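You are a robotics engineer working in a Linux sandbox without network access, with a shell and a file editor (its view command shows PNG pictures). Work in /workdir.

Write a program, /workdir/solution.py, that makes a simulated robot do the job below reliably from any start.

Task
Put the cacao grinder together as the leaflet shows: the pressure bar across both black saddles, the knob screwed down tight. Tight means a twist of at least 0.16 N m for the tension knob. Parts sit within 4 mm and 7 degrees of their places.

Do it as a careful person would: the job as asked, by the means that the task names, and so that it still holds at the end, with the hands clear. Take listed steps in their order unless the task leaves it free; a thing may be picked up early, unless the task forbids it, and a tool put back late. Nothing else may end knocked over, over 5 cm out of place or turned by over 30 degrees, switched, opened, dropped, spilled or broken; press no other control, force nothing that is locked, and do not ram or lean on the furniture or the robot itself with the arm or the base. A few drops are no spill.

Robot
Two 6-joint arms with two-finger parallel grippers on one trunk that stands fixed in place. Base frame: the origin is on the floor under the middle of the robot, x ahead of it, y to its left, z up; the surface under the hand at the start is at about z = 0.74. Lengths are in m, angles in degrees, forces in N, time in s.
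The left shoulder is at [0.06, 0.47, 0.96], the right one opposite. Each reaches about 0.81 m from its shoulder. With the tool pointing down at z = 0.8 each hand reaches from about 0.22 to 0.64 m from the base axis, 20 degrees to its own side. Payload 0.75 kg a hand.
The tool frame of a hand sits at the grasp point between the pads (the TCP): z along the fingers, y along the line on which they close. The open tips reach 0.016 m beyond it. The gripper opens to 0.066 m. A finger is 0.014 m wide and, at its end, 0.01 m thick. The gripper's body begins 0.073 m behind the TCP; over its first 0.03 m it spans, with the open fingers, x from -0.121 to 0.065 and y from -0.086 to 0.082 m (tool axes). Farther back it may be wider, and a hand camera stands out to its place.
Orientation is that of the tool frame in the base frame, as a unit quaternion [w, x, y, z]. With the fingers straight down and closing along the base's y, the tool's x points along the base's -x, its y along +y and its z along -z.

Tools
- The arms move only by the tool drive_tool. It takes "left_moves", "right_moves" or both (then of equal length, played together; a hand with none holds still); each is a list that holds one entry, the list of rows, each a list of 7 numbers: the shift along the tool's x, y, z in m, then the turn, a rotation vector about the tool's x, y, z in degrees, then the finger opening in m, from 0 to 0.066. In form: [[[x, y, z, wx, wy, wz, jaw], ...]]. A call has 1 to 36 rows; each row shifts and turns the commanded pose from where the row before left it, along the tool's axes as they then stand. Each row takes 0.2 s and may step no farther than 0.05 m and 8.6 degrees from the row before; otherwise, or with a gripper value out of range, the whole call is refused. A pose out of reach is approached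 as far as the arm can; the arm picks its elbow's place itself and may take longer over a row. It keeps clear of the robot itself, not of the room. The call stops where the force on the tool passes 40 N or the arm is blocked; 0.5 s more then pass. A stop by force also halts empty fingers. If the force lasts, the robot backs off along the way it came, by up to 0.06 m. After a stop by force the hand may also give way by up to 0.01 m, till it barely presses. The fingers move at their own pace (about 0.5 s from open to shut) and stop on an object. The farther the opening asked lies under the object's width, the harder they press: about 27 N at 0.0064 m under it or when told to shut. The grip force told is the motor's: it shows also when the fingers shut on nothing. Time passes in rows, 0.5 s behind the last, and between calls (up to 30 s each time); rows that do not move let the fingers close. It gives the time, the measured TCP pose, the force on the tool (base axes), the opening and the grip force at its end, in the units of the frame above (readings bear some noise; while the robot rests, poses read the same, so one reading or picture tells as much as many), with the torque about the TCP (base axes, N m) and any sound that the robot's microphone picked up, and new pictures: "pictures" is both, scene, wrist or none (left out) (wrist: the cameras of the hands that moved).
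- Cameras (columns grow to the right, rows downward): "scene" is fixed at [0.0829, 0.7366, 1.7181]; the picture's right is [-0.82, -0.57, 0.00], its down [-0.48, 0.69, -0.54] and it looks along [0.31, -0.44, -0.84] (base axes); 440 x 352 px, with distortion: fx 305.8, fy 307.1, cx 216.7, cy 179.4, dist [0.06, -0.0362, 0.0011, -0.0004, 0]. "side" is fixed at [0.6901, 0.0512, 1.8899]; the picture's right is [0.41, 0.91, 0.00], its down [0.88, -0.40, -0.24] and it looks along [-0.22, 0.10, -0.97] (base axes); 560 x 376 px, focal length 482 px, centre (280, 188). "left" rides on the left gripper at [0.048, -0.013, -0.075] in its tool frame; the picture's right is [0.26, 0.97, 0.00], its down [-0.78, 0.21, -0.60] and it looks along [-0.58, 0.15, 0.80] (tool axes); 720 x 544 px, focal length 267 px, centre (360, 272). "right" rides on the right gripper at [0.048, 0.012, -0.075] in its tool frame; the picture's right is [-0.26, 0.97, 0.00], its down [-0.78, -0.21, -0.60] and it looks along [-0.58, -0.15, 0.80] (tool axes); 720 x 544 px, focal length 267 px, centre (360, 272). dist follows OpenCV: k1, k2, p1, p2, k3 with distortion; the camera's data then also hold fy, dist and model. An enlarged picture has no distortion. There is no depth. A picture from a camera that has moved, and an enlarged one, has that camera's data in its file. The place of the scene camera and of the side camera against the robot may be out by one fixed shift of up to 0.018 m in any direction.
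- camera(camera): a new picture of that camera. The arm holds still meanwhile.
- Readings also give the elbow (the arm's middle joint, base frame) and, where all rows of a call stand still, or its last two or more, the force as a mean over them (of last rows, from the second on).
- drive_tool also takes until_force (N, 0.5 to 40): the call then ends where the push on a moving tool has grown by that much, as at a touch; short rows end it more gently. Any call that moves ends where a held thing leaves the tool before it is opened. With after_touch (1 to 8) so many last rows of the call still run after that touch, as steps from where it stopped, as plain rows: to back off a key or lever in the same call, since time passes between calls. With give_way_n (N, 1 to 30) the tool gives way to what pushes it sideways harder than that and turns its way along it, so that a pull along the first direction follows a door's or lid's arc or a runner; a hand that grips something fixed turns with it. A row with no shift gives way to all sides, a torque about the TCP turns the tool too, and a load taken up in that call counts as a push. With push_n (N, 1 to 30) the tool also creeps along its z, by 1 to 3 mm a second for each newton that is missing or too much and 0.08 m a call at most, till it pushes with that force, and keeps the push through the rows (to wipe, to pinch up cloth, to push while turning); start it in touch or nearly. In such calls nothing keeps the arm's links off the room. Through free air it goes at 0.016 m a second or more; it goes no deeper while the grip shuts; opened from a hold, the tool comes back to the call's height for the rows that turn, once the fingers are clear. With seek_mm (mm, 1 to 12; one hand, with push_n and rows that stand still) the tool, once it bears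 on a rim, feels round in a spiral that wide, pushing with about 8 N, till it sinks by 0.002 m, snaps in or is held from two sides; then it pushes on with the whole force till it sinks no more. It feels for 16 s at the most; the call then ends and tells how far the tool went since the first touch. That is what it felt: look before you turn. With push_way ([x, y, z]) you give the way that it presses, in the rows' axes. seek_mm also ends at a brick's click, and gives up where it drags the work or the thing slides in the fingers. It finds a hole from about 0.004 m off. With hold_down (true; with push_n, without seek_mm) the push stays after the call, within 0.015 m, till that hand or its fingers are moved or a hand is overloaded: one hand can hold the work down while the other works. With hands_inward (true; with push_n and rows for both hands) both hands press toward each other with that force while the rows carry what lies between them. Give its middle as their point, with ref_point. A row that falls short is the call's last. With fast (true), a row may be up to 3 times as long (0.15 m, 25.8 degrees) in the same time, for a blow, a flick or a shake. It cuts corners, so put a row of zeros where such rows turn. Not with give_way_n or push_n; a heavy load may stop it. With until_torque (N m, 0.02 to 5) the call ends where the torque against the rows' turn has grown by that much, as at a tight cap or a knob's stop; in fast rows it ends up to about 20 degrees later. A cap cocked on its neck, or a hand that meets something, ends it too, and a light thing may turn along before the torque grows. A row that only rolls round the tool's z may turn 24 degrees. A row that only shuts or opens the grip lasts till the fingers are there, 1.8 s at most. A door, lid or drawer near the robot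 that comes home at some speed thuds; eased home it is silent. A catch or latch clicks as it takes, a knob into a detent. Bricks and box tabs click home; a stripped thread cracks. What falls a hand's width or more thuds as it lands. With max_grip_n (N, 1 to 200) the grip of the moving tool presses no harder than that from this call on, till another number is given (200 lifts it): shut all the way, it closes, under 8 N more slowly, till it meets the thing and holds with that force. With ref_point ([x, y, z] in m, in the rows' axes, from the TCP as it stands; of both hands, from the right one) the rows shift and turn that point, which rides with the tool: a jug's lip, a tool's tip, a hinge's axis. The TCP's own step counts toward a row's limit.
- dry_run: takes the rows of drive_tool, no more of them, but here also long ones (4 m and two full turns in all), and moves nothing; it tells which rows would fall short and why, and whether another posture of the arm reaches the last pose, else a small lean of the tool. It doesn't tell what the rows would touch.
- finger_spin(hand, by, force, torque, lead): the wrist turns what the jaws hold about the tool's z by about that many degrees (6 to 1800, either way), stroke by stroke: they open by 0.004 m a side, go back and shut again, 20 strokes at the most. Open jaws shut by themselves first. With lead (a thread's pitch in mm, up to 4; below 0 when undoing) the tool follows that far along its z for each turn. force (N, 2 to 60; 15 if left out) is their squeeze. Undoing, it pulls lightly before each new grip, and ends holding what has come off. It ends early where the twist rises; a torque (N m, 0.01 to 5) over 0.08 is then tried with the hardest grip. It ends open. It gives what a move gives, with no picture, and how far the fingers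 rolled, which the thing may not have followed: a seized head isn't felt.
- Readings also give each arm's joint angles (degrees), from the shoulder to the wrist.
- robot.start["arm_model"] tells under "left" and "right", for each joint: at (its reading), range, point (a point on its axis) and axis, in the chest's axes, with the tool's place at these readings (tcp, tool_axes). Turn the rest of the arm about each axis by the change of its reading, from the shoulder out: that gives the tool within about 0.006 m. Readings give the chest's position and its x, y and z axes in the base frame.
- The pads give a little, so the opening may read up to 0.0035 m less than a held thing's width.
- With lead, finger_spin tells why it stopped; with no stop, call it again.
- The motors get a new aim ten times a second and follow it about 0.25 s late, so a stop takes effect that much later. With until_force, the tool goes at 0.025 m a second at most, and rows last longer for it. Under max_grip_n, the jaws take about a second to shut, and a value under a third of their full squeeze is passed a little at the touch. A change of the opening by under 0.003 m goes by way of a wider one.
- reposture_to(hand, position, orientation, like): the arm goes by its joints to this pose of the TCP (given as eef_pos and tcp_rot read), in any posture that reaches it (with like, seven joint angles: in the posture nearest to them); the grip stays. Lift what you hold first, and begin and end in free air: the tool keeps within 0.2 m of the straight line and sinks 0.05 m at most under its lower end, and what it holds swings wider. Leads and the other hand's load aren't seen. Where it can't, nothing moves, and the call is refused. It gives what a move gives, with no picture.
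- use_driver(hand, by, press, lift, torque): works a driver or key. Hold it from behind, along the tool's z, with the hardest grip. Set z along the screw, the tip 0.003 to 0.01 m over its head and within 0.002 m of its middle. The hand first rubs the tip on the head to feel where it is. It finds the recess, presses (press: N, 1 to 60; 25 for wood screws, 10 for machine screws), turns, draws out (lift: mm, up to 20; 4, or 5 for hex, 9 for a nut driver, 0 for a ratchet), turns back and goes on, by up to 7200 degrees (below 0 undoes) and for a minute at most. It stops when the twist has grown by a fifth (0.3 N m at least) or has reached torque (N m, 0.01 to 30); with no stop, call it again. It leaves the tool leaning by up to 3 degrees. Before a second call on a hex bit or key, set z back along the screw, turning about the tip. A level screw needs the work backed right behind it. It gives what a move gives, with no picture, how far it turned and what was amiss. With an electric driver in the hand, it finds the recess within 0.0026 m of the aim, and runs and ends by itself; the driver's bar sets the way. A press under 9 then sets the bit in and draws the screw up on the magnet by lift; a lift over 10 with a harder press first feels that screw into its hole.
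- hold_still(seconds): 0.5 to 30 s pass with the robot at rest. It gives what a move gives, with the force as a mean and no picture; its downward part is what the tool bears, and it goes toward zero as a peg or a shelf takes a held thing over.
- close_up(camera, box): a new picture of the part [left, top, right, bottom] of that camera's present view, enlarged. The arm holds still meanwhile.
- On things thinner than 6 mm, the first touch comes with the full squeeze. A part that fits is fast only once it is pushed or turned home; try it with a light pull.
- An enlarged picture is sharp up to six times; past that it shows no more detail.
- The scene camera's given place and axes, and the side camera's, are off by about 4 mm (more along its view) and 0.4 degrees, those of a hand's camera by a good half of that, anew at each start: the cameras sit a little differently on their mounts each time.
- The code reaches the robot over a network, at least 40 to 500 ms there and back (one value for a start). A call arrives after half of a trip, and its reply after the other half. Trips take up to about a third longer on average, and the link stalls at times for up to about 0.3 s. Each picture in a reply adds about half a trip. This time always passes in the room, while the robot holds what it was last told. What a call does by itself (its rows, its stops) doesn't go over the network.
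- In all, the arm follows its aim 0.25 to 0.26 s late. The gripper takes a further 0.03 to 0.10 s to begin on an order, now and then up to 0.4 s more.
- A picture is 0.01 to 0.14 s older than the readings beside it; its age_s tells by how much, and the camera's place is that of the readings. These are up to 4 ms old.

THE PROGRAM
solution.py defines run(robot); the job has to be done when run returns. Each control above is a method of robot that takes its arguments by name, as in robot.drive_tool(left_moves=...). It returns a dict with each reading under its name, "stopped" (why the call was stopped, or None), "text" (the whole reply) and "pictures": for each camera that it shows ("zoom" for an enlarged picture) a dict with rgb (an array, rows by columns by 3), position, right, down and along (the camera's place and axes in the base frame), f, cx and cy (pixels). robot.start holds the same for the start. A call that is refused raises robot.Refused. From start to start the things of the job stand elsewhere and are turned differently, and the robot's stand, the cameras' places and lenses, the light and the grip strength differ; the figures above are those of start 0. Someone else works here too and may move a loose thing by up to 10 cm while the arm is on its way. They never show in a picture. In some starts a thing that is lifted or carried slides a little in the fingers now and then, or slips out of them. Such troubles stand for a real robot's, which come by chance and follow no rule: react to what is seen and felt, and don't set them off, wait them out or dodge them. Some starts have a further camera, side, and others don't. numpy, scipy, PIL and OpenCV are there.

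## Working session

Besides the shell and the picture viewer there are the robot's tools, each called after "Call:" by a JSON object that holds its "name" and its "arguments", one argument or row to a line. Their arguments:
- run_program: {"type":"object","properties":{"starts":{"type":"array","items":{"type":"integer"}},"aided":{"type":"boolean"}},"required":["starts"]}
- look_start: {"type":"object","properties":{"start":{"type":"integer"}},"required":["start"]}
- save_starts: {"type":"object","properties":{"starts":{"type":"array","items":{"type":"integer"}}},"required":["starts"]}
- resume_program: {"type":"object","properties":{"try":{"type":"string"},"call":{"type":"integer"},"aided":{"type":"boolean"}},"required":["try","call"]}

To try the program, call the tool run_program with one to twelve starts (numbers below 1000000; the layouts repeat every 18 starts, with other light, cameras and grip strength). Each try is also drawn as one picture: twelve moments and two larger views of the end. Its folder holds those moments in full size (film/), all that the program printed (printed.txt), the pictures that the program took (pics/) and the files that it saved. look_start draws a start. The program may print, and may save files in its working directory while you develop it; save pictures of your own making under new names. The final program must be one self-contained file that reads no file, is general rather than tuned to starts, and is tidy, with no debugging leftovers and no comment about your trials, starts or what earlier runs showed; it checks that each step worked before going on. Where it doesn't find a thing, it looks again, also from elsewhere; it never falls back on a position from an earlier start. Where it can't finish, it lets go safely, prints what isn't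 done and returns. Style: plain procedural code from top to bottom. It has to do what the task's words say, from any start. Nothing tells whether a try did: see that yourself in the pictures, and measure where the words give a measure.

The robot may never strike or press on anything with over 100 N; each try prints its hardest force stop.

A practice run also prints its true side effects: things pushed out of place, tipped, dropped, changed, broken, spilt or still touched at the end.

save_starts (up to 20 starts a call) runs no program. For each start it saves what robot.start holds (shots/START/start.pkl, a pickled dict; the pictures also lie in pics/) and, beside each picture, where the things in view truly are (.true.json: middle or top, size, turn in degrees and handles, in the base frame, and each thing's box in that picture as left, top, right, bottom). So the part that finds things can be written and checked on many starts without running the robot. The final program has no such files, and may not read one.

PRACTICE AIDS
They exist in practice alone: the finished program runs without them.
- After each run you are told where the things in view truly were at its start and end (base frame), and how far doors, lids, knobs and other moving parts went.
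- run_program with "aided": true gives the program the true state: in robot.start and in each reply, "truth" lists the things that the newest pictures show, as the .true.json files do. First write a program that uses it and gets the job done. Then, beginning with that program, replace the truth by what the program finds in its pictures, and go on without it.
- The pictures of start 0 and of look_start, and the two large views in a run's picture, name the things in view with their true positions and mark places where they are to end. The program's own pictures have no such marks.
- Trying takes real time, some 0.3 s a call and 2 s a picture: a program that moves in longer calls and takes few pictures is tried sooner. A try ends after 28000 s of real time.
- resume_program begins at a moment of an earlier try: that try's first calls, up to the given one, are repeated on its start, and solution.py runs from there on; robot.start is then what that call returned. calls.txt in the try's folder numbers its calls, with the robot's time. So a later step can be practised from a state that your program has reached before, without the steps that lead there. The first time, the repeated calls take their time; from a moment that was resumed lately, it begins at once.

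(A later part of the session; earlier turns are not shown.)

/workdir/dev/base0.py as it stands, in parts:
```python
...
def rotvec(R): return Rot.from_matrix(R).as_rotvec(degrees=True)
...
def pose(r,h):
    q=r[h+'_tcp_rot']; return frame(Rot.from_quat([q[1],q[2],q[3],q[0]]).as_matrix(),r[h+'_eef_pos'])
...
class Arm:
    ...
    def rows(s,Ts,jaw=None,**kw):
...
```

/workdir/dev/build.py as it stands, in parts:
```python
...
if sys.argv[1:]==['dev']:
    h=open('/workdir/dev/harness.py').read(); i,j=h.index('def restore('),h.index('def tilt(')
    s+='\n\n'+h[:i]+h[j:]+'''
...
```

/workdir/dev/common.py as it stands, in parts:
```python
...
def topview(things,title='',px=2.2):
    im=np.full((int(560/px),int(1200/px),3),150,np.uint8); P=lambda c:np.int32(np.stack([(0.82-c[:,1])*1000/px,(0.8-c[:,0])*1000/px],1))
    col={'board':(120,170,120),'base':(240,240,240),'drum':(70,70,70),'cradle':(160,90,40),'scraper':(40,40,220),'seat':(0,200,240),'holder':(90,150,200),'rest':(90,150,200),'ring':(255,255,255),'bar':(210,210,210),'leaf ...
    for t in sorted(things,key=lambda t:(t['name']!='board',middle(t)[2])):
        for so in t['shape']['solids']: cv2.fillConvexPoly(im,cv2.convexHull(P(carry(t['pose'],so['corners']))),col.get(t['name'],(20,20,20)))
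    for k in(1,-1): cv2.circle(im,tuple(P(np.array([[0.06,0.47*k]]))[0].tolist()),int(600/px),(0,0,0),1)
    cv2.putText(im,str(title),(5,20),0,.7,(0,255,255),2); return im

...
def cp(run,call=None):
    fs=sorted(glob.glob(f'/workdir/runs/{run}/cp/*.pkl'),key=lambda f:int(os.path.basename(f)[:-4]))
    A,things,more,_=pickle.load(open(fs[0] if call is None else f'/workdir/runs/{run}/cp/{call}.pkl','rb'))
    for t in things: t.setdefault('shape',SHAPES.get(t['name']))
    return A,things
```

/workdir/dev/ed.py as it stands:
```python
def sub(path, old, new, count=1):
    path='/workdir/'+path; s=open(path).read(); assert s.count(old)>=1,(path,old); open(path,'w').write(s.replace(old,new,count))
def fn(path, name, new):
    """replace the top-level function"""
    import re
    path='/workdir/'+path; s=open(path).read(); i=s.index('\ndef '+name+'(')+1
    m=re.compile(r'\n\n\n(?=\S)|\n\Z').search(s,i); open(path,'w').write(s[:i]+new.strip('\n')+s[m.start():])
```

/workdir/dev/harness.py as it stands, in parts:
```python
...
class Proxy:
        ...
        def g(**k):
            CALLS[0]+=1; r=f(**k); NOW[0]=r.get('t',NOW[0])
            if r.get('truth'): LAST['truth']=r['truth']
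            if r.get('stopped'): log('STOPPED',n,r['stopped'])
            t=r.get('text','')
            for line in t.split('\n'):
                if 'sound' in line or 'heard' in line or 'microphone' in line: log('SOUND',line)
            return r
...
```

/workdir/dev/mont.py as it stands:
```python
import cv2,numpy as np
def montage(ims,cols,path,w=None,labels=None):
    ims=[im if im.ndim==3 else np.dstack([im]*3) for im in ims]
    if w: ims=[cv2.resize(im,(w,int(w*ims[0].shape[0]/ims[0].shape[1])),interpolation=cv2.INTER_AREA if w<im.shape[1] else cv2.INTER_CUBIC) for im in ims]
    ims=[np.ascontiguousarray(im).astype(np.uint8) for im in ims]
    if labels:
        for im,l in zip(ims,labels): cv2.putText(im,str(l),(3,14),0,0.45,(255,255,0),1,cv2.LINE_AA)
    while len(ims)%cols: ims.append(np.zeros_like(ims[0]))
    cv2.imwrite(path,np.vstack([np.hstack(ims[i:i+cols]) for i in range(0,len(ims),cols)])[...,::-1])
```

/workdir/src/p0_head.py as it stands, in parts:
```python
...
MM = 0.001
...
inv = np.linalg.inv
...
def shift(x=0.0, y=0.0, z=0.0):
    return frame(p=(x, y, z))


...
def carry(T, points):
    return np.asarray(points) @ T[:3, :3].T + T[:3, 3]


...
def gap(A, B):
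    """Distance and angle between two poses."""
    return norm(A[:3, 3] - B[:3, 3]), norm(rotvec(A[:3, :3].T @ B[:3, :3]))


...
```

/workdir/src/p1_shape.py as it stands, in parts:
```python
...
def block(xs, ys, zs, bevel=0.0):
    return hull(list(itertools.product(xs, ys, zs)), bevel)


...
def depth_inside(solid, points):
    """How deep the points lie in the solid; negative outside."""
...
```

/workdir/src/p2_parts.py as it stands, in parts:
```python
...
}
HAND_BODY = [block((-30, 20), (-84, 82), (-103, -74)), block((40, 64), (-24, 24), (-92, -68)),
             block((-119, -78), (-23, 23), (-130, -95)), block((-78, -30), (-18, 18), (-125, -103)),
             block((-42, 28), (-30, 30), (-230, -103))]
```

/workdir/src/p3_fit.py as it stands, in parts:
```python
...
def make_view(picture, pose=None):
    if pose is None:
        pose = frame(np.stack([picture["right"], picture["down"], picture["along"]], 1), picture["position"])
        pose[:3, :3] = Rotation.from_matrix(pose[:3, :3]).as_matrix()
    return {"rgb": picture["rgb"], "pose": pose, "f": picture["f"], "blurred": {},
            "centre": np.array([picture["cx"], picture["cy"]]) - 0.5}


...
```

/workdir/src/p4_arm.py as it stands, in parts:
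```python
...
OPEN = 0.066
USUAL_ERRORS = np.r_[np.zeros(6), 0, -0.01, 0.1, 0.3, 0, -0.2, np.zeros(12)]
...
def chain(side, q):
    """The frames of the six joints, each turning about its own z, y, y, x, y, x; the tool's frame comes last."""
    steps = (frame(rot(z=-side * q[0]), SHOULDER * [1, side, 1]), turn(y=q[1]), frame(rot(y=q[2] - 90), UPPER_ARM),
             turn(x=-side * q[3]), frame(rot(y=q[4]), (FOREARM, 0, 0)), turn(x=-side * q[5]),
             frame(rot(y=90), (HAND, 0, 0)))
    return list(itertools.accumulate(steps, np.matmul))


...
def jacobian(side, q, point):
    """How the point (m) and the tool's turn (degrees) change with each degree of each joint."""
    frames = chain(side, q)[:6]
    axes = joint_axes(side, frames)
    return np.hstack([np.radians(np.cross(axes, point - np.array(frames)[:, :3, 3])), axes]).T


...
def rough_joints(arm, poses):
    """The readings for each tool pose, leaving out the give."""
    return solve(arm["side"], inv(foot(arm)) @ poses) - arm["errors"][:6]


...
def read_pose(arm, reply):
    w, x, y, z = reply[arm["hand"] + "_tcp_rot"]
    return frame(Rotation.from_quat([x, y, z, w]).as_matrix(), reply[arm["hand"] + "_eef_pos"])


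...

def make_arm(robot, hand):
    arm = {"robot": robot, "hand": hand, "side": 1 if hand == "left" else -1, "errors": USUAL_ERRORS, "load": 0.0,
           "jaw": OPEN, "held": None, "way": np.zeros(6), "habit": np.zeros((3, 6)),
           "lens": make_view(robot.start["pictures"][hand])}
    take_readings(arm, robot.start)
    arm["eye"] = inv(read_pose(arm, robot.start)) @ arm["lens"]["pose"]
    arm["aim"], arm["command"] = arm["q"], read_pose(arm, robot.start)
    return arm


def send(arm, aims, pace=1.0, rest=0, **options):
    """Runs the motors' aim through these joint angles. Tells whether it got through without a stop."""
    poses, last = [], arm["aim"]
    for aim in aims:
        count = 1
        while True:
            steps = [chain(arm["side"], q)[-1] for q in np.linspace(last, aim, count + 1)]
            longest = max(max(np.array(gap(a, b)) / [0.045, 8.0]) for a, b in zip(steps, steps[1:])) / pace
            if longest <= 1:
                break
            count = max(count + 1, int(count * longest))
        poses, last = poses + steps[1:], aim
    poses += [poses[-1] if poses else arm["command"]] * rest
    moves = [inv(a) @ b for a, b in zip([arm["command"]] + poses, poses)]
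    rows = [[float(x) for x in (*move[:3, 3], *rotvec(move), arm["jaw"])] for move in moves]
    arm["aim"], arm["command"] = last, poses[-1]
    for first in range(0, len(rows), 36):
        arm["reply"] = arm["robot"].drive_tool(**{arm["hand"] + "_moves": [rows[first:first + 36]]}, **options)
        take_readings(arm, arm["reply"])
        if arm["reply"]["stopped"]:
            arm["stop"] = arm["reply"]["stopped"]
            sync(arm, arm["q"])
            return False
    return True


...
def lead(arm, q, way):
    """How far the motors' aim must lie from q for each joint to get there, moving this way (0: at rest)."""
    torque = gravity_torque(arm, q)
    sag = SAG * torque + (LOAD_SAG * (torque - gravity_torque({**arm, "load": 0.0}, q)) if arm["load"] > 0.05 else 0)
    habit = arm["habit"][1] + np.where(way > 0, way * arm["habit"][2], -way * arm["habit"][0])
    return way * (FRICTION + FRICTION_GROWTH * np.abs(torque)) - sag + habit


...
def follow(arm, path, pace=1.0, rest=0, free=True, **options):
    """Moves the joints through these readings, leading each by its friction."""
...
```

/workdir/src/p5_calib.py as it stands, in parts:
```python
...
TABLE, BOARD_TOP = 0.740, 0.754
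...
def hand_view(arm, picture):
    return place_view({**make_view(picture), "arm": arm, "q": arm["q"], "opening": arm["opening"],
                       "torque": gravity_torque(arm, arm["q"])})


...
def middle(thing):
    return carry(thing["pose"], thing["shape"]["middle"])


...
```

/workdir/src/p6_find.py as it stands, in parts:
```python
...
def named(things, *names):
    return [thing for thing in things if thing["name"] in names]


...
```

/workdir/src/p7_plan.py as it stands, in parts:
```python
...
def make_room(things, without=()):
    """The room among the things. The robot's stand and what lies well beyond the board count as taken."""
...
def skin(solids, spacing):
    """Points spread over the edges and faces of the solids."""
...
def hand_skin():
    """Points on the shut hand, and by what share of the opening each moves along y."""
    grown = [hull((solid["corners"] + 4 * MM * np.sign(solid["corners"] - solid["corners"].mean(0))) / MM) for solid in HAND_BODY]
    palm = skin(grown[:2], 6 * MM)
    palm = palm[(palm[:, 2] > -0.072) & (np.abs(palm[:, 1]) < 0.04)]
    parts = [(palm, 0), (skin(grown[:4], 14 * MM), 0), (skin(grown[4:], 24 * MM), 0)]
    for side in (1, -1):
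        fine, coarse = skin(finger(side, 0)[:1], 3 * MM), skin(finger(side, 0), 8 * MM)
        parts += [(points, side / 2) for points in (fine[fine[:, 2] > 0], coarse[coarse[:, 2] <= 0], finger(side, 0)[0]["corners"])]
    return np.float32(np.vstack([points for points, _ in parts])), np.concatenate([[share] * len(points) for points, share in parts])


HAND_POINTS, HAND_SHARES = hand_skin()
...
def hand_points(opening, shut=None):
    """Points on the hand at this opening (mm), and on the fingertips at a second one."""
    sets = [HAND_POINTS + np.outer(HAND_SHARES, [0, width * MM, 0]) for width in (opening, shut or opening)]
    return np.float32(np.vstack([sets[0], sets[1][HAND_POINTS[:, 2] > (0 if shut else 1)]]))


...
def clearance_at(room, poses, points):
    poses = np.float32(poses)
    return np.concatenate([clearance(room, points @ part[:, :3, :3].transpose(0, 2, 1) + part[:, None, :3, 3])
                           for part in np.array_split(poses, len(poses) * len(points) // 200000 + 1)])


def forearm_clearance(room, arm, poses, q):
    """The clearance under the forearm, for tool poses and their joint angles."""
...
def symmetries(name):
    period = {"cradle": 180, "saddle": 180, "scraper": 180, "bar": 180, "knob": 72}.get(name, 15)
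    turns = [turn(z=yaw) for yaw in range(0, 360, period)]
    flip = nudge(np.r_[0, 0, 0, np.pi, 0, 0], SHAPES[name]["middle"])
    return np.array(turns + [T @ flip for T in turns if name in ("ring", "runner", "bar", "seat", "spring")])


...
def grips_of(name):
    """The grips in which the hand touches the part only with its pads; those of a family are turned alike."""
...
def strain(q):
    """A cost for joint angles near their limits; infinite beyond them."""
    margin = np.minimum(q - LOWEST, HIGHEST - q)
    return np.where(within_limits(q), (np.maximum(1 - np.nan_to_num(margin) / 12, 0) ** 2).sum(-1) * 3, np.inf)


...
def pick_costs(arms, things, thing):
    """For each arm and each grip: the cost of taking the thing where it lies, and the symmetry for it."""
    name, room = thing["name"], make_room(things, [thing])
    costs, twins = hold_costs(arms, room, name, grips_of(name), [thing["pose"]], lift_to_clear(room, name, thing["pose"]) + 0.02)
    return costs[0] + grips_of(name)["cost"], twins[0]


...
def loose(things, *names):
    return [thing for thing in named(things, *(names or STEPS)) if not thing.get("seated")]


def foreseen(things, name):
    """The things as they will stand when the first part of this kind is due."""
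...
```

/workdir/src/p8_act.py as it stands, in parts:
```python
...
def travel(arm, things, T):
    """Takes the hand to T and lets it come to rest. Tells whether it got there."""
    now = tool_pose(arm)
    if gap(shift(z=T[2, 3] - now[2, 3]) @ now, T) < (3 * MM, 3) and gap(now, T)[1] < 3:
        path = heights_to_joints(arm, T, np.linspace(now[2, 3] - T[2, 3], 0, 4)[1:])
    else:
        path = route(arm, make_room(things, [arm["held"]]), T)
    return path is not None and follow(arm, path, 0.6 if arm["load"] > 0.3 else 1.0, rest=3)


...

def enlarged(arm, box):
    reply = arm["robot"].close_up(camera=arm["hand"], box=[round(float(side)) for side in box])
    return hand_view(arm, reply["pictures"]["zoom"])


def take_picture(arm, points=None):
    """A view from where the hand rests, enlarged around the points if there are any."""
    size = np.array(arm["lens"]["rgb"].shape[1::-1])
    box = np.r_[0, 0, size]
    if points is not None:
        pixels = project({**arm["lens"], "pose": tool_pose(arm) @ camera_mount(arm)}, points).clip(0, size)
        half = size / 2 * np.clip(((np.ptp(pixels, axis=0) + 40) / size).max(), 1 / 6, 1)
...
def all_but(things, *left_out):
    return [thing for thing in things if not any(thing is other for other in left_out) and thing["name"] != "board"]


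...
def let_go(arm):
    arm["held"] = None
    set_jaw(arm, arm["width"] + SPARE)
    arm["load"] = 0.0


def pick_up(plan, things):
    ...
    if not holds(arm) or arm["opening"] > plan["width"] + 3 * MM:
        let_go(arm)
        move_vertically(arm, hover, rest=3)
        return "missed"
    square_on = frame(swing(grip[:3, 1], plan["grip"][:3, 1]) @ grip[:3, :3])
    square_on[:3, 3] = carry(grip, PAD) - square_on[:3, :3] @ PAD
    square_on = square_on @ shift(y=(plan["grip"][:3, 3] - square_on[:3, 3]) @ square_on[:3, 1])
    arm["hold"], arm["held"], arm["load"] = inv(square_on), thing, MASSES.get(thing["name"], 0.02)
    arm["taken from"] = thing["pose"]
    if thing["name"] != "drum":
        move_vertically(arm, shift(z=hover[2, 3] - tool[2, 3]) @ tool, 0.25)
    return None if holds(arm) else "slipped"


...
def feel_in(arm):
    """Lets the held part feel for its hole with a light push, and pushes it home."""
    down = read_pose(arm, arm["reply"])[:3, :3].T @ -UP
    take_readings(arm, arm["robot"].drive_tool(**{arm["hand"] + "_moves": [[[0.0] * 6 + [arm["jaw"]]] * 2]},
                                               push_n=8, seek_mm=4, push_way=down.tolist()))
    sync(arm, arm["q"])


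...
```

```bash
cd /workdir && cat dev/g1.py; cat dev/m1.py dev/m2.py dev/m4.py; ls runs | tail -20; df -h . | tail -1; free -m
```

```text
from common import *
def tilt(T): return round(np.degrees(np.arccos(min(1,-T[2,2]))))*(1 if T[2,0]>0 else -1)
def show(p): return f"{p['arm']['hand'][0]}{p['cost']:.0f} {tilt(p['from']@p['grip'])}/{tilt(p['to']@p['grip'])}"
def lay(p,b):
    x=p['thing']; x['pose']=shift(z=-p['drop'])@p['to']
    if not p['final']:
        sh=x['shape']; N=ConvexHull(sh['corners']).equations[:,:3]@x['pose'][:3,:3].T
        if x['name'] in('seat','ring','spring'): N=np.array([x['pose'][:3,2],-x['pose'][:3,2]])
        x['pose']=resting(sh,swing(N[N[:,2].argmin()],-UP)@x['pose'][:3,:3],middle(x),BOARD_TOP)
for s in map(int,sys.argv[1:]):
    arms,things=layout(s) if s<100 else cp(f'036_start{s-100}'); t0=time.time(); L=[]; b=named(things,'board')[0]; base=named(things,'base')[0]
    r=plan_pull(arms,things)
    if r[2] is not None:
        later,hit,tool=r; L.append(f"PULL {((named(later,'base')[0]['pose']-base['pose'])[:2,3]*1000).round()} {tilt(tool)} q{rough_joints(arms[0],tool).round()}")
        for x in hit:
            p=plan_move(arms,things,x,foreseen(later,x['name'])); L.append('CLEAR '+x['name']+' '+show(p)); lay(p,b)
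        base['pose']=named(later,'base')[0]['pose']
    t1=time.time()-t0
    for k in range(5):
        p=plan_fetch(arms,things)
        if not p: break
        L.append('FETCH '+p['thing']['name']+' '+show(p)); lay(p,b)
    t2=time.time()-t0
    for name in STEPS:
        for k in range(5):
            p=min((plan_move(arms,things,x) for x in loose(things,name)),key=lambda p:p['cost'])
            x=p['thing']
            if not np.isfinite(p['cost']): L.append(f'{name} FAIL@{(middle(x)*1000).round()}'); x['pose']=seats(name,things)[0][0]; break
            if p['cost']>4 or k: L.append(f"{name[:3] if k==0 else '>'} {show(p)}")
            lay(p,b)
            if p['final']: break
        x['seated']=True
    print(s,f'{t1:.0f}/{t2:.0f}/{time.time()-t0:.0f}s',' '.join(L),flush=True)
from common import *
def moves(d):
    f=open(d+'/moves.pkl','rb'); M=[]
    while True:
        try: M.append(pickle.load(f))
        except EOFError: return M
if __name__=='__main__':
  for d in sorted(glob.glob('/workdir/runs/03[67]*')):
    M=[m for m in moves(d) if m['hand']=='left' and m['load']<0.05 and not {'lower','stroke','pull_base'}&set(m['stack'])]
    if len(M)<50: continue
    out=[]
    for j in range(6):
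        mv=[m for m in M if (m['q'][j]-m['before'][j])*m['way'][j]>0.15]
        y=np.array([m['aim'][j]-m['q'][j] for m in mv]); w=np.array([m['way'][j] for m in mv]); t=np.array([m['torque'][j] for m in mv])
        A=np.column_stack([w,np.ones_like(w)]+([t,w*np.abs(t)] if j==1 else [t] if j in(2,3,4) else []))
        W=np.ones(len(y))
        for _ in range(5):
            c=np.linalg.lstsq(A*W[:,None],y*W,rcond=None)[0]; r=y-A@c; W=1/np.sqrt(1+(r/0.15)**2)
        used=np.array([m['aim'][j]-m['q'][j]-m['lead'][j] for m in mv])
        out.append(f'{c.round(2)} r{np.percentile(abs(r),80):.2f}/{np.percentile(abs(used),80):.2f}')
    print(d[-10:],len(M),' '.join(out))
from m1 import *
ims=[]
for d in ('036_start17','037_start2','036_start5'):
    M=[m for m in moves('/workdir/runs/'+d) if m['hand']=='left' and m['load']<0.05 and not {'lower','stroke','pull_base'}&set(m['stack'])]
    row=[]
    for j,x in ((2,'call'),(2,'q'),(4,'call'),(4,'q'),(5,'call')):
        im=np.full((220,280,3),255,np.uint8); cv2.line(im,(0,110),(280,110),(200,200,200))
        for m in M:
            if (m['q'][j]-m['before'][j])*m['way'][j]>0.15:
                X_=m['call']/700 if x=='call' else m['q'][j]/140
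                cv2.circle(im,(int(X_*280),int(110-(m['aim'][j]-m['q'][j])*45)),2,(0,0,255) if m['way'][j]>0 else (255,0,0),-1)
        cv2.putText(im,f'{d[-7:]} j{j} {x}',(3,12),0,.4,(0,0,0)); cv2.rectangle(im,(0,0),(279,219),(0,0,0)); row.append(im)
    ims.append(np.hstack(row))
cv2.imwrite('/tmp/a.png',np.vstack(ims))
import re,glob,sys,collections,numpy as np
Z=collections.defaultdict(list); S=[]
for d in sorted(sum((glob.glob(f'/workdir/runs/{r}*') for r in sys.argv[1:]),[])):
    L=open(d+'/log.txt').read()
    for m in re.finditer(r'lying (\w+) .*vs flat \[(.*?)\]',L): Z[m[1]].append(float(m[2].split()[2]))
    for m in re.finditer(r'settle \[([^\n]*?)\] -> \[([^\n]*?)\] \[[^\n]*?\] (\d)\n[^\n]*jaw 0 ',L): S.append([*map(float,m[1].split()),*map(float,m[2].split()),int(m[3])])
for k,v in Z.items(): print(k,len(v),np.percentile(v,[10,50,90]).round(1))
S=np.array(S); print(len(S),'before xy',np.percentile(np.hypot(S[:,0],S[:,1]),[50,90,99]).round(1),'z',np.percentile(S[:,2],[1,10,50,90,99]).round(1),'after xy',np.percentile(np.hypot(S[:,3],S[:,4]),[50,90,99]).round(1),'z',np.percentile(S[:,5],[1,10,50,90,99]).round(1),np.bincount(S[:,6].astype(int)))
031_start6
032_start0
033_start0
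034_start11
034_start8
035_start0
035_start17
035_start4
035_start6
035_start9
036_start1
036_start17
036_start5
036_start7
036_start9
037_start1
037_start10
037_start2
037_start3
037_start7
/dev/vda        252G  5.5G   76G   7% /
               total        used        free      shared  buff/cache   available
Mem:            3987         335        3555          13         325        3651
Swap:              0           0           0
```

```bash
cd /workdir && mkdir -p bak/src_ctx9 && cp src/*.py bak/src_ctx9/ && ls runs/037_start7/pics | head -5; ls runs/037_start7/pics | wc -l; f=$(ls runs/037_start7/pics/*zoom*.json | sed -n 60p); echo $f; cat $f; echo; sed -n 275,281p runs/037_start7/calls.txt | cut -c1-300
```

```text
000_left.json
000_left.png
000_right.json
000_right.png
000_scene.json
404
runs/037_start7/pics/101_zoom.json
{"position": [0.4097, 0.7988, 0.8987], "right": [0.9335, 0.2888, 0.213], "down": [0.0491, -0.6908, 0.7214], "along": [0.3554, -0.663, -0.659], "f": 733.2, "cx": 417.7, "cy": 653.9, "age_s": 0.016}
275 683.0 s drive_tool
276 692.6 s drive_tool
277 696.0 s drive_tool
278 696.4 s close_up
279 697.2 s close_up
280 700.1 s drive_tool
281 703.3 s drive_tool
```

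```bash
cd /workdir && cat > /tmp/e1.py <<'EOF'
import sys; sys.path.insert(0,'/workdir/dev')
from ed import *
fn('src/p4_arm.py','take_readings','''
def sharpened(arm, q, read, doubt):
    """Joint angles, known to within doubt degrees, made to agree with a reading of the tool's pose."""
    reckoned = chain(arm["side"], q)[-1]
    miss = np.r_[read[:3, 3] - reckoned[:3, 3], rotvec(read @ inv(reckoned))]
    weight = np.repeat([1 / (0.1 * MM), 1 / 0.04], 3)
    slopes = np.vstack([jacobian(arm["side"], q, read[:3, 3]) * weight[:, None], np.eye(6) / doubt])
    return q + np.linalg.lstsq(slopes, np.r_[miss * weight, np.zeros(6)], rcond=None)[0]


def take_readings(arm, reply):
    q = np.delete(np.array(reply[arm["hand"] + "_joint angles"], float), 2)
    arm["reply"], arm["opening"] = reply, reply[arm["hand"] + "_gripper_width"]
    arm["q"] = sharpened(arm, q, read_pose(arm, reply), 0.035)
''')
fn('src/p4_arm.py','make_arm','''
def make_arm(robot, hand):
    arm = {"robot": robot, "hand": hand, "side": 1 if hand == "left" else -1, "errors": USUAL_ERRORS, "load": 0.0,
           "jaw": OPEN, "held": None, "way": np.zeros(6), "habit": np.zeros((3, 6)),
           "lens": make_view(robot.start["pictures"][hand])}
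    take_readings(arm, robot.start)
    arm["aim"], arm["command"] = arm["q"], chain(arm["side"], arm["q"])[-1]
    arm["eye"] = arm["told eye"] = inv(arm["command"]) @ arm["lens"]["pose"]
    return arm
''')
sub('src/p4_arm.py','''    poses += [poses[-1] if poses else arm["command"]] * rest
''','''    poses += [poses[-1] if poses else arm["command"]] * max(rest, not poses)
''')
sub('src/p4_arm.py','''        arm["reply"] = arm["robot"].drive_tool(**{arm["hand"] + "_moves": [rows[first:first + 36]]}, **options)
        take_readings(arm, arm["reply"])
        if arm["reply"]["stopped"]:
            arm["stop"] = arm["reply"]["stopped"]
''','''        take_readings(arm, arm["robot"].drive_tool(**{arm["hand"] + "_moves": [rows[first:first + 36]]}, **options))
        if arm["reply"]["stopped"]:
''')
fn('src/p4_arm.py','sync','''
def order(arm, aim):
    """Gives the motors their aim by an absolute order, after which the robot's commanded pose is known exactly."""
    T = chain(arm["side"], aim)[-1]
    x, y, z, w = Rotation.from_matrix(T[:3, :3]).as_quat().tolist()
    try:
        take_readings(arm, arm["robot"].reposture_to(hand=arm["hand"], position=T[:3, 3].tolist(), orientation=[w, x, y, z],
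                                                     like=np.insert(aim, 2, 0).tolist()))
        arm["aim"], arm["command"] = aim, T
    except arm["robot"].Refused:
        pass


def sync(arm, q):
    """Goes to these joint angles from a commanded pose that isn't known, as after a stop."""
    arm["aim"], arm["command"], arm["way"] = arm["q"], chain(arm["side"], arm["q"])[-1], np.zeros(6)
    order(arm, q + lead(arm, q, 0))
''')
sub('src/p8_act.py','''    return path is not None and follow(arm, path, 0.6 if arm["load"] > 0.3 else 1.0, rest=3)
''','''    if not path or not follow(arm, path, 0.6 if arm["load"] > 0.3 else 1.0, rest=1):
        return False
    order(arm, arm["aim"])
    return True
''')
fn('src/p8_act.py','enlarged','''
def enlarged(arm, box):
    """A view of this part of the hand camera's picture, taken again while the arm still creeps."""
    for _ in range(3):
        picture = arm["robot"].close_up(camera=arm["hand"], box=[round(float(side)) for side in box])["pictures"]["zoom"]
        read, before = make_view(picture)["pose"] @ inv(arm["told eye"]), chain(arm["side"], arm["q"])[-1]
        arm["q"] = sharpened(arm, arm["q"], read, 0.2)
        if gap(read, before)[0] < 1 * MM:
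            break
    return hand_view(arm, picture)
''')
sub('src/p8_act.py','''    arm["load"] = 0.0
''','''    if arm["load"] > 0.3:
        arm["habit"] = arm["unladen habit"]
    arm["load"] = 0.0
''')
sub('src/p8_act.py','''    arm["taken from"] = thing["pose"]
''','''    arm["taken from"], arm["unladen habit"] = thing["pose"], arm["habit"]
''')
EOF
python /tmp/e1.py && grep -n '"stop"' src/*.py
grep -n "hand model\|HAND_BODY" -r dev/*.py | head; ls dev
```

```text
__pycache__
base0.py
brief.sh
build.py
c1.py
c2.py
c3.py
c4.py
c5.py
c6.py
c7.py
c8.py
cal
common.py
d1.py
d2.py
d3.py
dims.py
driver.py
ed.py
f1.py
f2.py
f3.py
f4.py
f5.py
f6.py
f7.py
f8.py
f9.py
g1.py
g2.py
g3.py
g4.py
g5.py
g6.py
g7.py
g8.py
g9.py
harness.py
i1.py
i2.py
i3.py
k1.py
k2.py
k3.py
k4.py
k5.py
load.py
m1.py
m2.py
m3.py
m4.py
m_cradle.py
m_rest.py
mont.py
o1.py
pre.py
probe_drag.py
probe_fine.py
probe_knob.py
probe_knob2.py
probe_knob3.py
probe_seek.py
s1.py
s2.py
show.sh
survey_probe.py
t1.py
t10.py
t11.py
t12.py
t13.py
t14.py
t15.py
t16.py
t17.py
t18.py
t19.py
t2.py
t20.py
t21.py
t3.py
t4.py
t5.py
t6.py
t7.py
t8.py
t9.py
```

```bash
cd /workdir && cat > /tmp/e1.py <<'EOF'
import sys; sys.path.insert(0,'/workdir/dev')
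from ed import *
sub('src/p2_parts.py','''HAND_BODY = [block((-30, 20), (-84, 82), (-103, -74)), block((40, 64), (-24, 24), (-92, -68)),
             block((-119, -78), (-23, 23), (-130, -95)), block((-78, -30), (-18, 18), (-125, -103)),
             block((-42, 28), (-30, 30), (-230, -103))]''','''HAND_BODY = [block((-30, 20), (-84, 82), (-103, -74)), block((40, 64), (-24, 24), (-92, -68)),
             block((-41, -30), (-30, 30), (-103, -85)), block((-119, -78), (-23, 23), (-130, -95)),
             block((-78, -30), (-18, 18), (-125, -103)), block((-42, 28), (-30, 30), (-230, -103))]''')
sub('src/p7_plan.py','''    palm = skin(grown[:2], 6 * MM)
    palm = palm[(palm[:, 2] > -0.072) & (np.abs(palm[:, 1]) < 0.04)]
    parts = [(palm, 0), (skin(grown[:4], 14 * MM), 0), (skin(grown[4:], 24 * MM), 0)]''','''    palm = skin(grown[:3], 6 * MM)
    palm = palm[(palm[:, 2] > np.where(palm[:, 0] < -0.034, -0.09, -0.072)) & (np.abs(palm[:, 1]) < 0.04)]
    parts = [(palm, 0), (skin(grown[:5], 14 * MM), 0), (skin(grown[5:], 24 * MM), 0)]''')
EOF
python /tmp/e1.py && cd dev && python -c "
from common import *
print(len(HAND_POINTS))" ; cat g9.py; grep -n "PLAN\|TROUBLE\|GAVE\|PULL\|BIG AGAIN" ../runs/037_start1/log.txt | cut -c1-170
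```

```text
1091
from common import *
import common
arms,things=cp('036_start1')
s=[t for t in loose(things,'seat') if middle(t)[0]>0.6 and middle(t)[2]<0.75][0]
b=named(things,'board')[0]; g=grips_of('seat')
tools=(s['pose']@symmetries('seat')[:,None]@g['pose']).reshape(-1,4,4); cost=np.tile(g['cost'],len(symmetries('seat')))
ok=(tools[:,2,2]<-0.3)&(np.abs(tools[:,2,1])<.55)
tools,cost=tools[ok],cost[ok]
q=rough_joints(arms[0],tools); st=strain(q); f=np.isfinite(st); tools,cost,st,q=tools[f],cost[f],st[f],q[f]
P=hand_points(35,26); res=[]
for T,c,x,qq in zip(tools,cost,st,q):
    p=carry(T,P); d=depth_inside(b['shape']['solids'][0],carry(inv(b['pose']),p)).max(); t=(TABLE-p[:,2]).max()
    res.append((d*1000,t*1000,c,x,np.degrees(np.arccos(-T[2,2]))*np.sign(T[2,0]),np.degrees(np.arctan2(T[1,2],T[0,2])),qq[2]))
res=np.array(res); res=res[res[:,1]<-1]
print(res[np.argsort(res[:,0])][:25].round(1))
28:[102 160] PULL [-65.   0.   0.] -52
42:[117 228] BIG AGAIN base True [ 1.   0.2 -1.4] [0.1 0.1 5.9]
44:[117 228] PLAN drum left 3.1 final tilt -30 -30 w 32 from [550. 467. 790.] to [466. 177. 868.] cpu 260
83:[149 313] PLAN ring left 2.8 final tilt -30 -30 w 32 from [321. 152. 758.] to [466. 177. 889.] cpu 265
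119:[175 353] PLAN cradle right 8.6 relay tilt 22 22 w 46 from [551. -53. 784.] to [511. -67. 784.] cpu 270
143:[196 398] PLAN cradle left 1.9 final tilt -38 -38 w 46 from [513. -67. 784.] to [466. 177. 875.] cpu 273
181:[229 457] PLAN runner left 0.6 final tilt -9 0 w 52 from [323. 425. 780.] to [462. 228. 866.] cpu 283
213:[253 500] PLAN runner left 1.6 final tilt -21 0 w 52 from [348. 306. 780.] to [470. 127. 867.] cpu 289
245:[275 542] PLAN saddle left 0.9 final tilt -15 -15 w 16 from [422. -24. 773.] to [462. 228. 890.] cpu 295
275:[301 587] PLAN saddle left 1.2 final tilt 23 23 w 16 from [ 317. -119.  773.] to [470. 127. 890.] cpu 299
306:[328 630] PLAN scraper right 10.3 relay tilt 21 -4 w 42 from [ 528. -273.  753.] to [465. -81. 759.] cpu 308
330:[348 673] PLAN scraper left 3.0 final tilt -41 45 w 42 from [467. -81. 759.] to [403. 172. 882.] cpu 313
365:[375 727] PLAN scraper right 16.2 relay tilt 44 -46 w 45 from [ 672. -113.  779.] to [364.  28. 759.] cpu 320
389:[397 772] PLAN scraper left 3.1 final tilt -41 45 w 42 from [365.  28. 759.] to [528. 181. 881.] cpu 323
424:[426 829] PLAN bar left 3.4 final tilt -30 -30 w 22 from [ 360. -102.  759.] to [465. 177. 913.] cpu 330
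457:[455 878] PLAN seat left 4.0 final tilt -22 -22 w 26 from [659. 241. 758.] to [466. 178. 923.] cpu 337
469:[469 904] TROUBLE seat missed  [633, 247, 758, 0, -101.0]
470:[469 904] PLAN seat left 4.7 final tilt 30 30 w 26 from [641. 242. 758.] to [466. 178. 923.] cpu 342
502:[494 946] PLAN spring left 1.8 final tilt 7 7 w 18 from [316. 111. 764.] to [466. 177. 937.] cpu 347
556:[546 1053] GAVE UP seat
```

```bash
cd /workdir && sed -n '1,27p;530,560p' runs/037_start1/log.txt | cut -c1-260; cd dev; cat > g10.py <<'EOF'
from common import *
for run,call in (('036_start1',None),('037_start1',None),('037_start1',117),('037_start1',529)):
    try: arms,things=cp(run,call)
    except Exception as e: print(e); continue
    s=[t for t in loose(things,'seat') if middle(t)[0]>0.6 and middle(t)[2]<0.75][0]; b=named(things,'board')[0]
    print(run,call,(middle(s)*1000).round(1),(carry(inv(b['pose']),middle(s))*1000).round(1),s['pose'][:3,2],pick_costs(arms,things,s)[0].min(),pick_costs(arms,foreseen(things,'seat'),s)[0].min())
EOF
ls ../runs/037_start1/cp; python g10.py
```

```text
[39 42] board end 610
[43 50] board end 610
[77 88] SURVEY
[77 88] BIG [('cradle', array([551., -53.]), np.int64(18), 18), ('base', array([523., 163.]), np.int64(16), 16), ('drum', array([550., 467.]), np.int64(8), 8), ('board', array([483., 164.]), np.int64(31), 31)]
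[77 88] FOUND ['leaf [816 187] 0.00', 'hold [ 557 -199] 0.67', 'rest [377 468] 0.66', 'scra [ 528 -273] 0.78', 'runn [348 306] 0.43', 'seat [680 154] 0.75', 'knob [320 224] 0.64', 'runn [321 425] 0.38', 'seat [659 241] 0.76', 'scra [ 672 -113] 0.75', 'sadd [42
[78 122]   travel left True [0.4 0.8 7. ] [-0.6 -0.6  0.6] q [ 51.  24.  99. -13.  71. -38.]
[80 122]   look_at [320. 224. 764.] 36 2
[81 126]   travel left True [-0.1 -0.2 -1.6] [ 0.5  0.2 -0.2] q [ 35.   9. 123.  16.  44. -73.]
[83 126]   look_at [320. 224. 764.] 36 2
[83 126] INSPECT [320. 224. 754.] ['knob'] -> [('knob', array([321., 223., 766.]), np.float64(0.7))]
[84 131]   travel left True [-1.4  0.1  0.5] [0.1 0.3 0.4] q [ 26.   6. 129. -20.  56. -56.]
[86 131]   look_at [321. 425. 764.] 43 2
[87 134]   travel left True [ 0.1  0.9 -0.1] [ 0.2  0.2 -0.1] q [ -3.  -5. 142.  19.  41. -84.]
[89 134]   look_at [321. 425. 764.] 43 2
[89 134] INSPECT [321. 425. 754.] ['runner'] -> [('runner', array([323., 425., 780.]), np.float64(0.62))]
[90 140]   travel left True [1.7 0.3 7.6] [-0.7 -0.4 -0.1] q [ 56.  33.  82. -11.  79. -35.]
[92 140]   look_at [319. 153. 764.] 28 2
[93 143]   travel left True [ 0.5 -0.7 -3.4] [ 0.4  0.2 -0.1] q [ 44.  16. 113.  13.  45. -61.]
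[95 143]   look_at [319. 153. 764.] 28 2
[95 143] INSPECT [319. 153. 754.] ['ring'] -> [('ring', array([321., 152., 758.]), np.float64(0.81))]
[96 149]   travel left True [0.1 0.1 8.6] [-0.6  0.  -0.3] q [ 78.  54.  36. -32.  86.  15.]
[98 149]   look_at [ 360. -103.  764.] 81 2
[99 156]   travel left True [ 2.9 -1.6  0.5] [ 0.1 -0.  -0.1] q [  0. -22. 104.  -0.  97.   0.]
[100 160]   travel right True [ 0.5 -0.8  4.5] [ 0.5 -0.2 -0.7] q [ 61.  37.  63. -16.  88. -58.]
[102 160]   look_at [ 360. -103.  764.] 81 2
[102 160] INSPECT [ 360. -103.  754.] ['bar'] -> [('bar', array([ 360., -102.,  759.]), np.float64(0.63))]
[102 160] CHECKPOINT 102 {'step': -1}
[520 996]   refit spring [-0.1 -0.1 -0.4] [-1.3  3.   0.6] 0.71
[520 996]  is_seated True
[520 996] DONE spring  seated [459, 180, 936, 3, 175.0]
[520 996] CHECKPOINT 520 {'step': 12}
[521 1001]   travel left True [-0.  -1.6 -3. ] [ 0.4  0.1 -0.3] q [17. 35. 64. 20. 63. 65.]
[523 1001]   look_at [680. 154. 754.] 120 2
[524 1005]   travel left True [ 2.3 -1.7 -1.7] [-0.1 -0.2 -0.2] q [  0. -22. 105.   0.  97.   0.]
[525 1010]   travel right True [ 0.3 -1.1  5.1] [ 0.1 -0.  -0.1] q [42. 57. 37. 16. 45. 92.]
[527 1010]   look_at [680. 154. 754.] 120 2
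[527 1010] FOUND ['seat [680 153] 0.57'] missing []
[528 1017]   travel right True [ 2.8  0.3 -1. ] [-0.4  0.1 -0.4] q [  0. -22. 104.  -0.  97.   1.]
[529 1021]   travel left True [-0.3  0.6  1.5] [ 0.1 -0.2 -0. ] q [17. 46. 57. 22. 59.  3.]
[531 1021]   look_at [680. 153. 750.] 26 2
[532 1027]   travel left True [ 0.2 -1.  -1.6] [ 0.4 -0.4 -0.3] q [  17.   51.   48.   20.   64. -114.]
[534 1027]   look_at [680. 153. 750.] 26 2
[534 1027] INSPECT [680. 153. 740.] ['seat'] -> [('seat', array([681., 152., 744.]), np.float64(0.66))]
[535 1035]   travel left True [-0.7 -0.8  0.6] [ 0.  0. -0.] q [  38.   40.   53.  -23.   66. -141.]
[537 1035]   look_at [681. 152. 754.] 120 2
[538 1041]   travel left True [-2.7 -3.1 -0.4] [-0.3 -0.  -0. ] q [  14.   43.   51.   21.   69. -116.]
[540 1041]   look_at [681. 152. 754.] 120 2
[540 1041] FOUND ['seat [681 154] 0.82'] missing []
[541 1049]   travel left True [-0.5 -2.  -1.6] [0.2 0.5 0.1] q [  38.   41.   53.  -23.   67. -141.]
[543 1049]   look_at [681. 154. 754.] 120 2
[544 1053]   travel left True [ 0.  -2.4  5.9] [ 0.3 -0.7 -0.2] q [  14.   43.   50.   20.   70. -116.]
[546 1053]   look_at [681. 154. 754.] 120 2
[546 1053] FOUND ['seat [680 154] 0.80'] missing []
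[546 1053] GAVE UP seat
[547 1060]   travel left True [ 2.9 -3.9  0.3] [ 0.1 -0.2 -0.2] q [  1. -22. 104.  -0.  97.   1.]
[547 1060] END cpu 363 rss 548
102.pkl
117.pkl
149.pkl
175.pkl
229.pkl
253.pkl
275.pkl
301.pkl
328.pkl
375.pkl
426.pkl
455.pkl
494.pkl
520.pkl
036_start1 None [680.6 153.5 744. ] [  -3.8 -197.   -10. ] [ 0. -0.  1.] inf inf
037_start1 None [680.5 153.6 744. ] [  -4.1 -197.7  -10. ] [-0. -0.  1.] inf inf
037_start1 117 [680.5 153.6 744. ] [  -4.1 -197.7  -10. ] [-0. -0.  1.] inf inf
[Errno 2] No such file or directory: '/workdir/runs/037_start1/cp/529.pkl'
```

```bash
cd /workdir/dev; cat > g9.py <<'EOF'
from common import *
import common
arms,things=cp('037_start1',117)
s=[t for t in loose(things,'seat') if middle(t)[0]>0.6 and middle(t)[2]<0.75][0]
b=named(things,'board')[0]; g=grips_of('seat')
tools=(s['pose']@symmetries('seat')[:,None]@g['pose']).reshape(-1,4,4); cost=np.tile(g['cost'],len(symmetries('seat')))
ok=(tools[:,2,2]<-0.3)&(np.abs(tools[:,2,1])<.55)
tools,cost=tools[ok],cost[ok]
q=rough_joints(arms[0],tools); st=strain(q); f=np.isfinite(st); tools,cost,st,q=tools[f],cost[f],st[f],q[f]
P=hand_points(35,26); res=[]
room=make_room(things,[s]); room0=make_room([b]); room1=make_room([{**b,'pose':shift(x=-0.03)@b['pose']}]+all_but(things,s))
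c0=clearance_at(room0,tools,P); c1=clearance_at(room1,tools,P); fa=forearm_clearance(room,arms[0],tools,q)
for T,c,x,qq,a0,a1,a2 in zip(tools,cost,st,q,c0,c1,fa):
    p=carry(T,P); d=depth_inside(b['shape']['solids'][0],carry(inv(b['pose']),p)).max(); t=(TABLE-p[:,2]).max()
    res.append((d*1000,t*1000,c,x,np.degrees(np.arccos(-T[2,2]))*np.sign(T[2,0]),np.degrees(np.arctan2(T[1,2],T[0,2])),qq[2],a0,a1,a2))
res=np.array(res); res=res[res[:,1]<-1]
print('board depth, table depth, cost, strain, tilt, heading, elbow, clr board, clr things, forearm')
print(res[np.argsort(res[:,0])][:16].round(1))
r=res[res[:,8]>=0]; print(r[np.argsort(r[:,0])][:10].round(1))
cv2.imwrite('/tmp/a.png',topview(things,px=1.5))
EOF
python g9.py
```

```text
board depth, table depth, cost, strain, tilt, heading, elbow, clr board, clr things, forearm
[[ -1.2  -4.1   5.8   1.9 -45.    1.   47.8   1.   -1.    3. ]
 [ -0.6  -4.2   5.8   1.5 -37.5 -14.   46.2   0.   -1.   12. ]
 [  0.1  -2.2   1.8   1.6 -37.5 -14.   46.1   0.   -1.   12. ]
 [  0.6  -2.1   1.8   2.  -45.    1.   47.7   0.   -1.    3. ]
 [  1.1  -2.1   1.8   0.6 -45.  -14.   56.8  -1.   -1.   12. ]
 [  1.1  -4.1   5.8   0.6 -45.  -14.   56.9   0.   -1.   12. ]
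 [  1.1  -2.2   5.2   2.9  37.5   1.   40.9  -1.   -1.    0. ]
 [  1.2  -1.8   5.2   1.8 -45.    1.   48.8  -1.   -1.    5. ]
 [  1.2  -4.2   5.8   1.2  37.5 -14.   49.2   0.   -1.   12. ]
 [  1.4  -2.2   5.2   1.4 -37.5 -14.   47.7  -1.   -1.   12. ]
 [  1.7  -2.2   1.8   1.3  37.5 -14.   49.1  -1.   -1.   12. ]
 [  1.9  -4.2   5.8   1.2 -37.5 -29.   48.6  -1.    0.   20. ]
 [  2.7  -4.1   5.8   0.7 -45.  -29.   59.2  -1.   -1.   20. ]
 [  2.7  -4.2   5.8   3.8  37.5 -29.   51.6  -1.   -1.   20. ]
 [  3.   -4.2   5.8   1.8 -37.5 -44.   44.6  -1.    1.   20. ]
 [  3.1  -2.2   1.8   1.2 -37.5 -29.   48.6  -1.    0.   20. ]]
[[  1.9  -4.2   5.8   1.2 -37.5 -29.   48.6  -1.    0.   20. ]
 [  3.   -4.2   5.8   1.8 -37.5 -44.   44.6  -1.    1.   20. ]
 [  3.1  -2.2   1.8   1.2 -37.5 -29.   48.6  -1.    0.   20. ]
 [  4.6  -2.2   1.8   1.9 -37.5 -44.   44.5  -1.    0.   20. ]]
```

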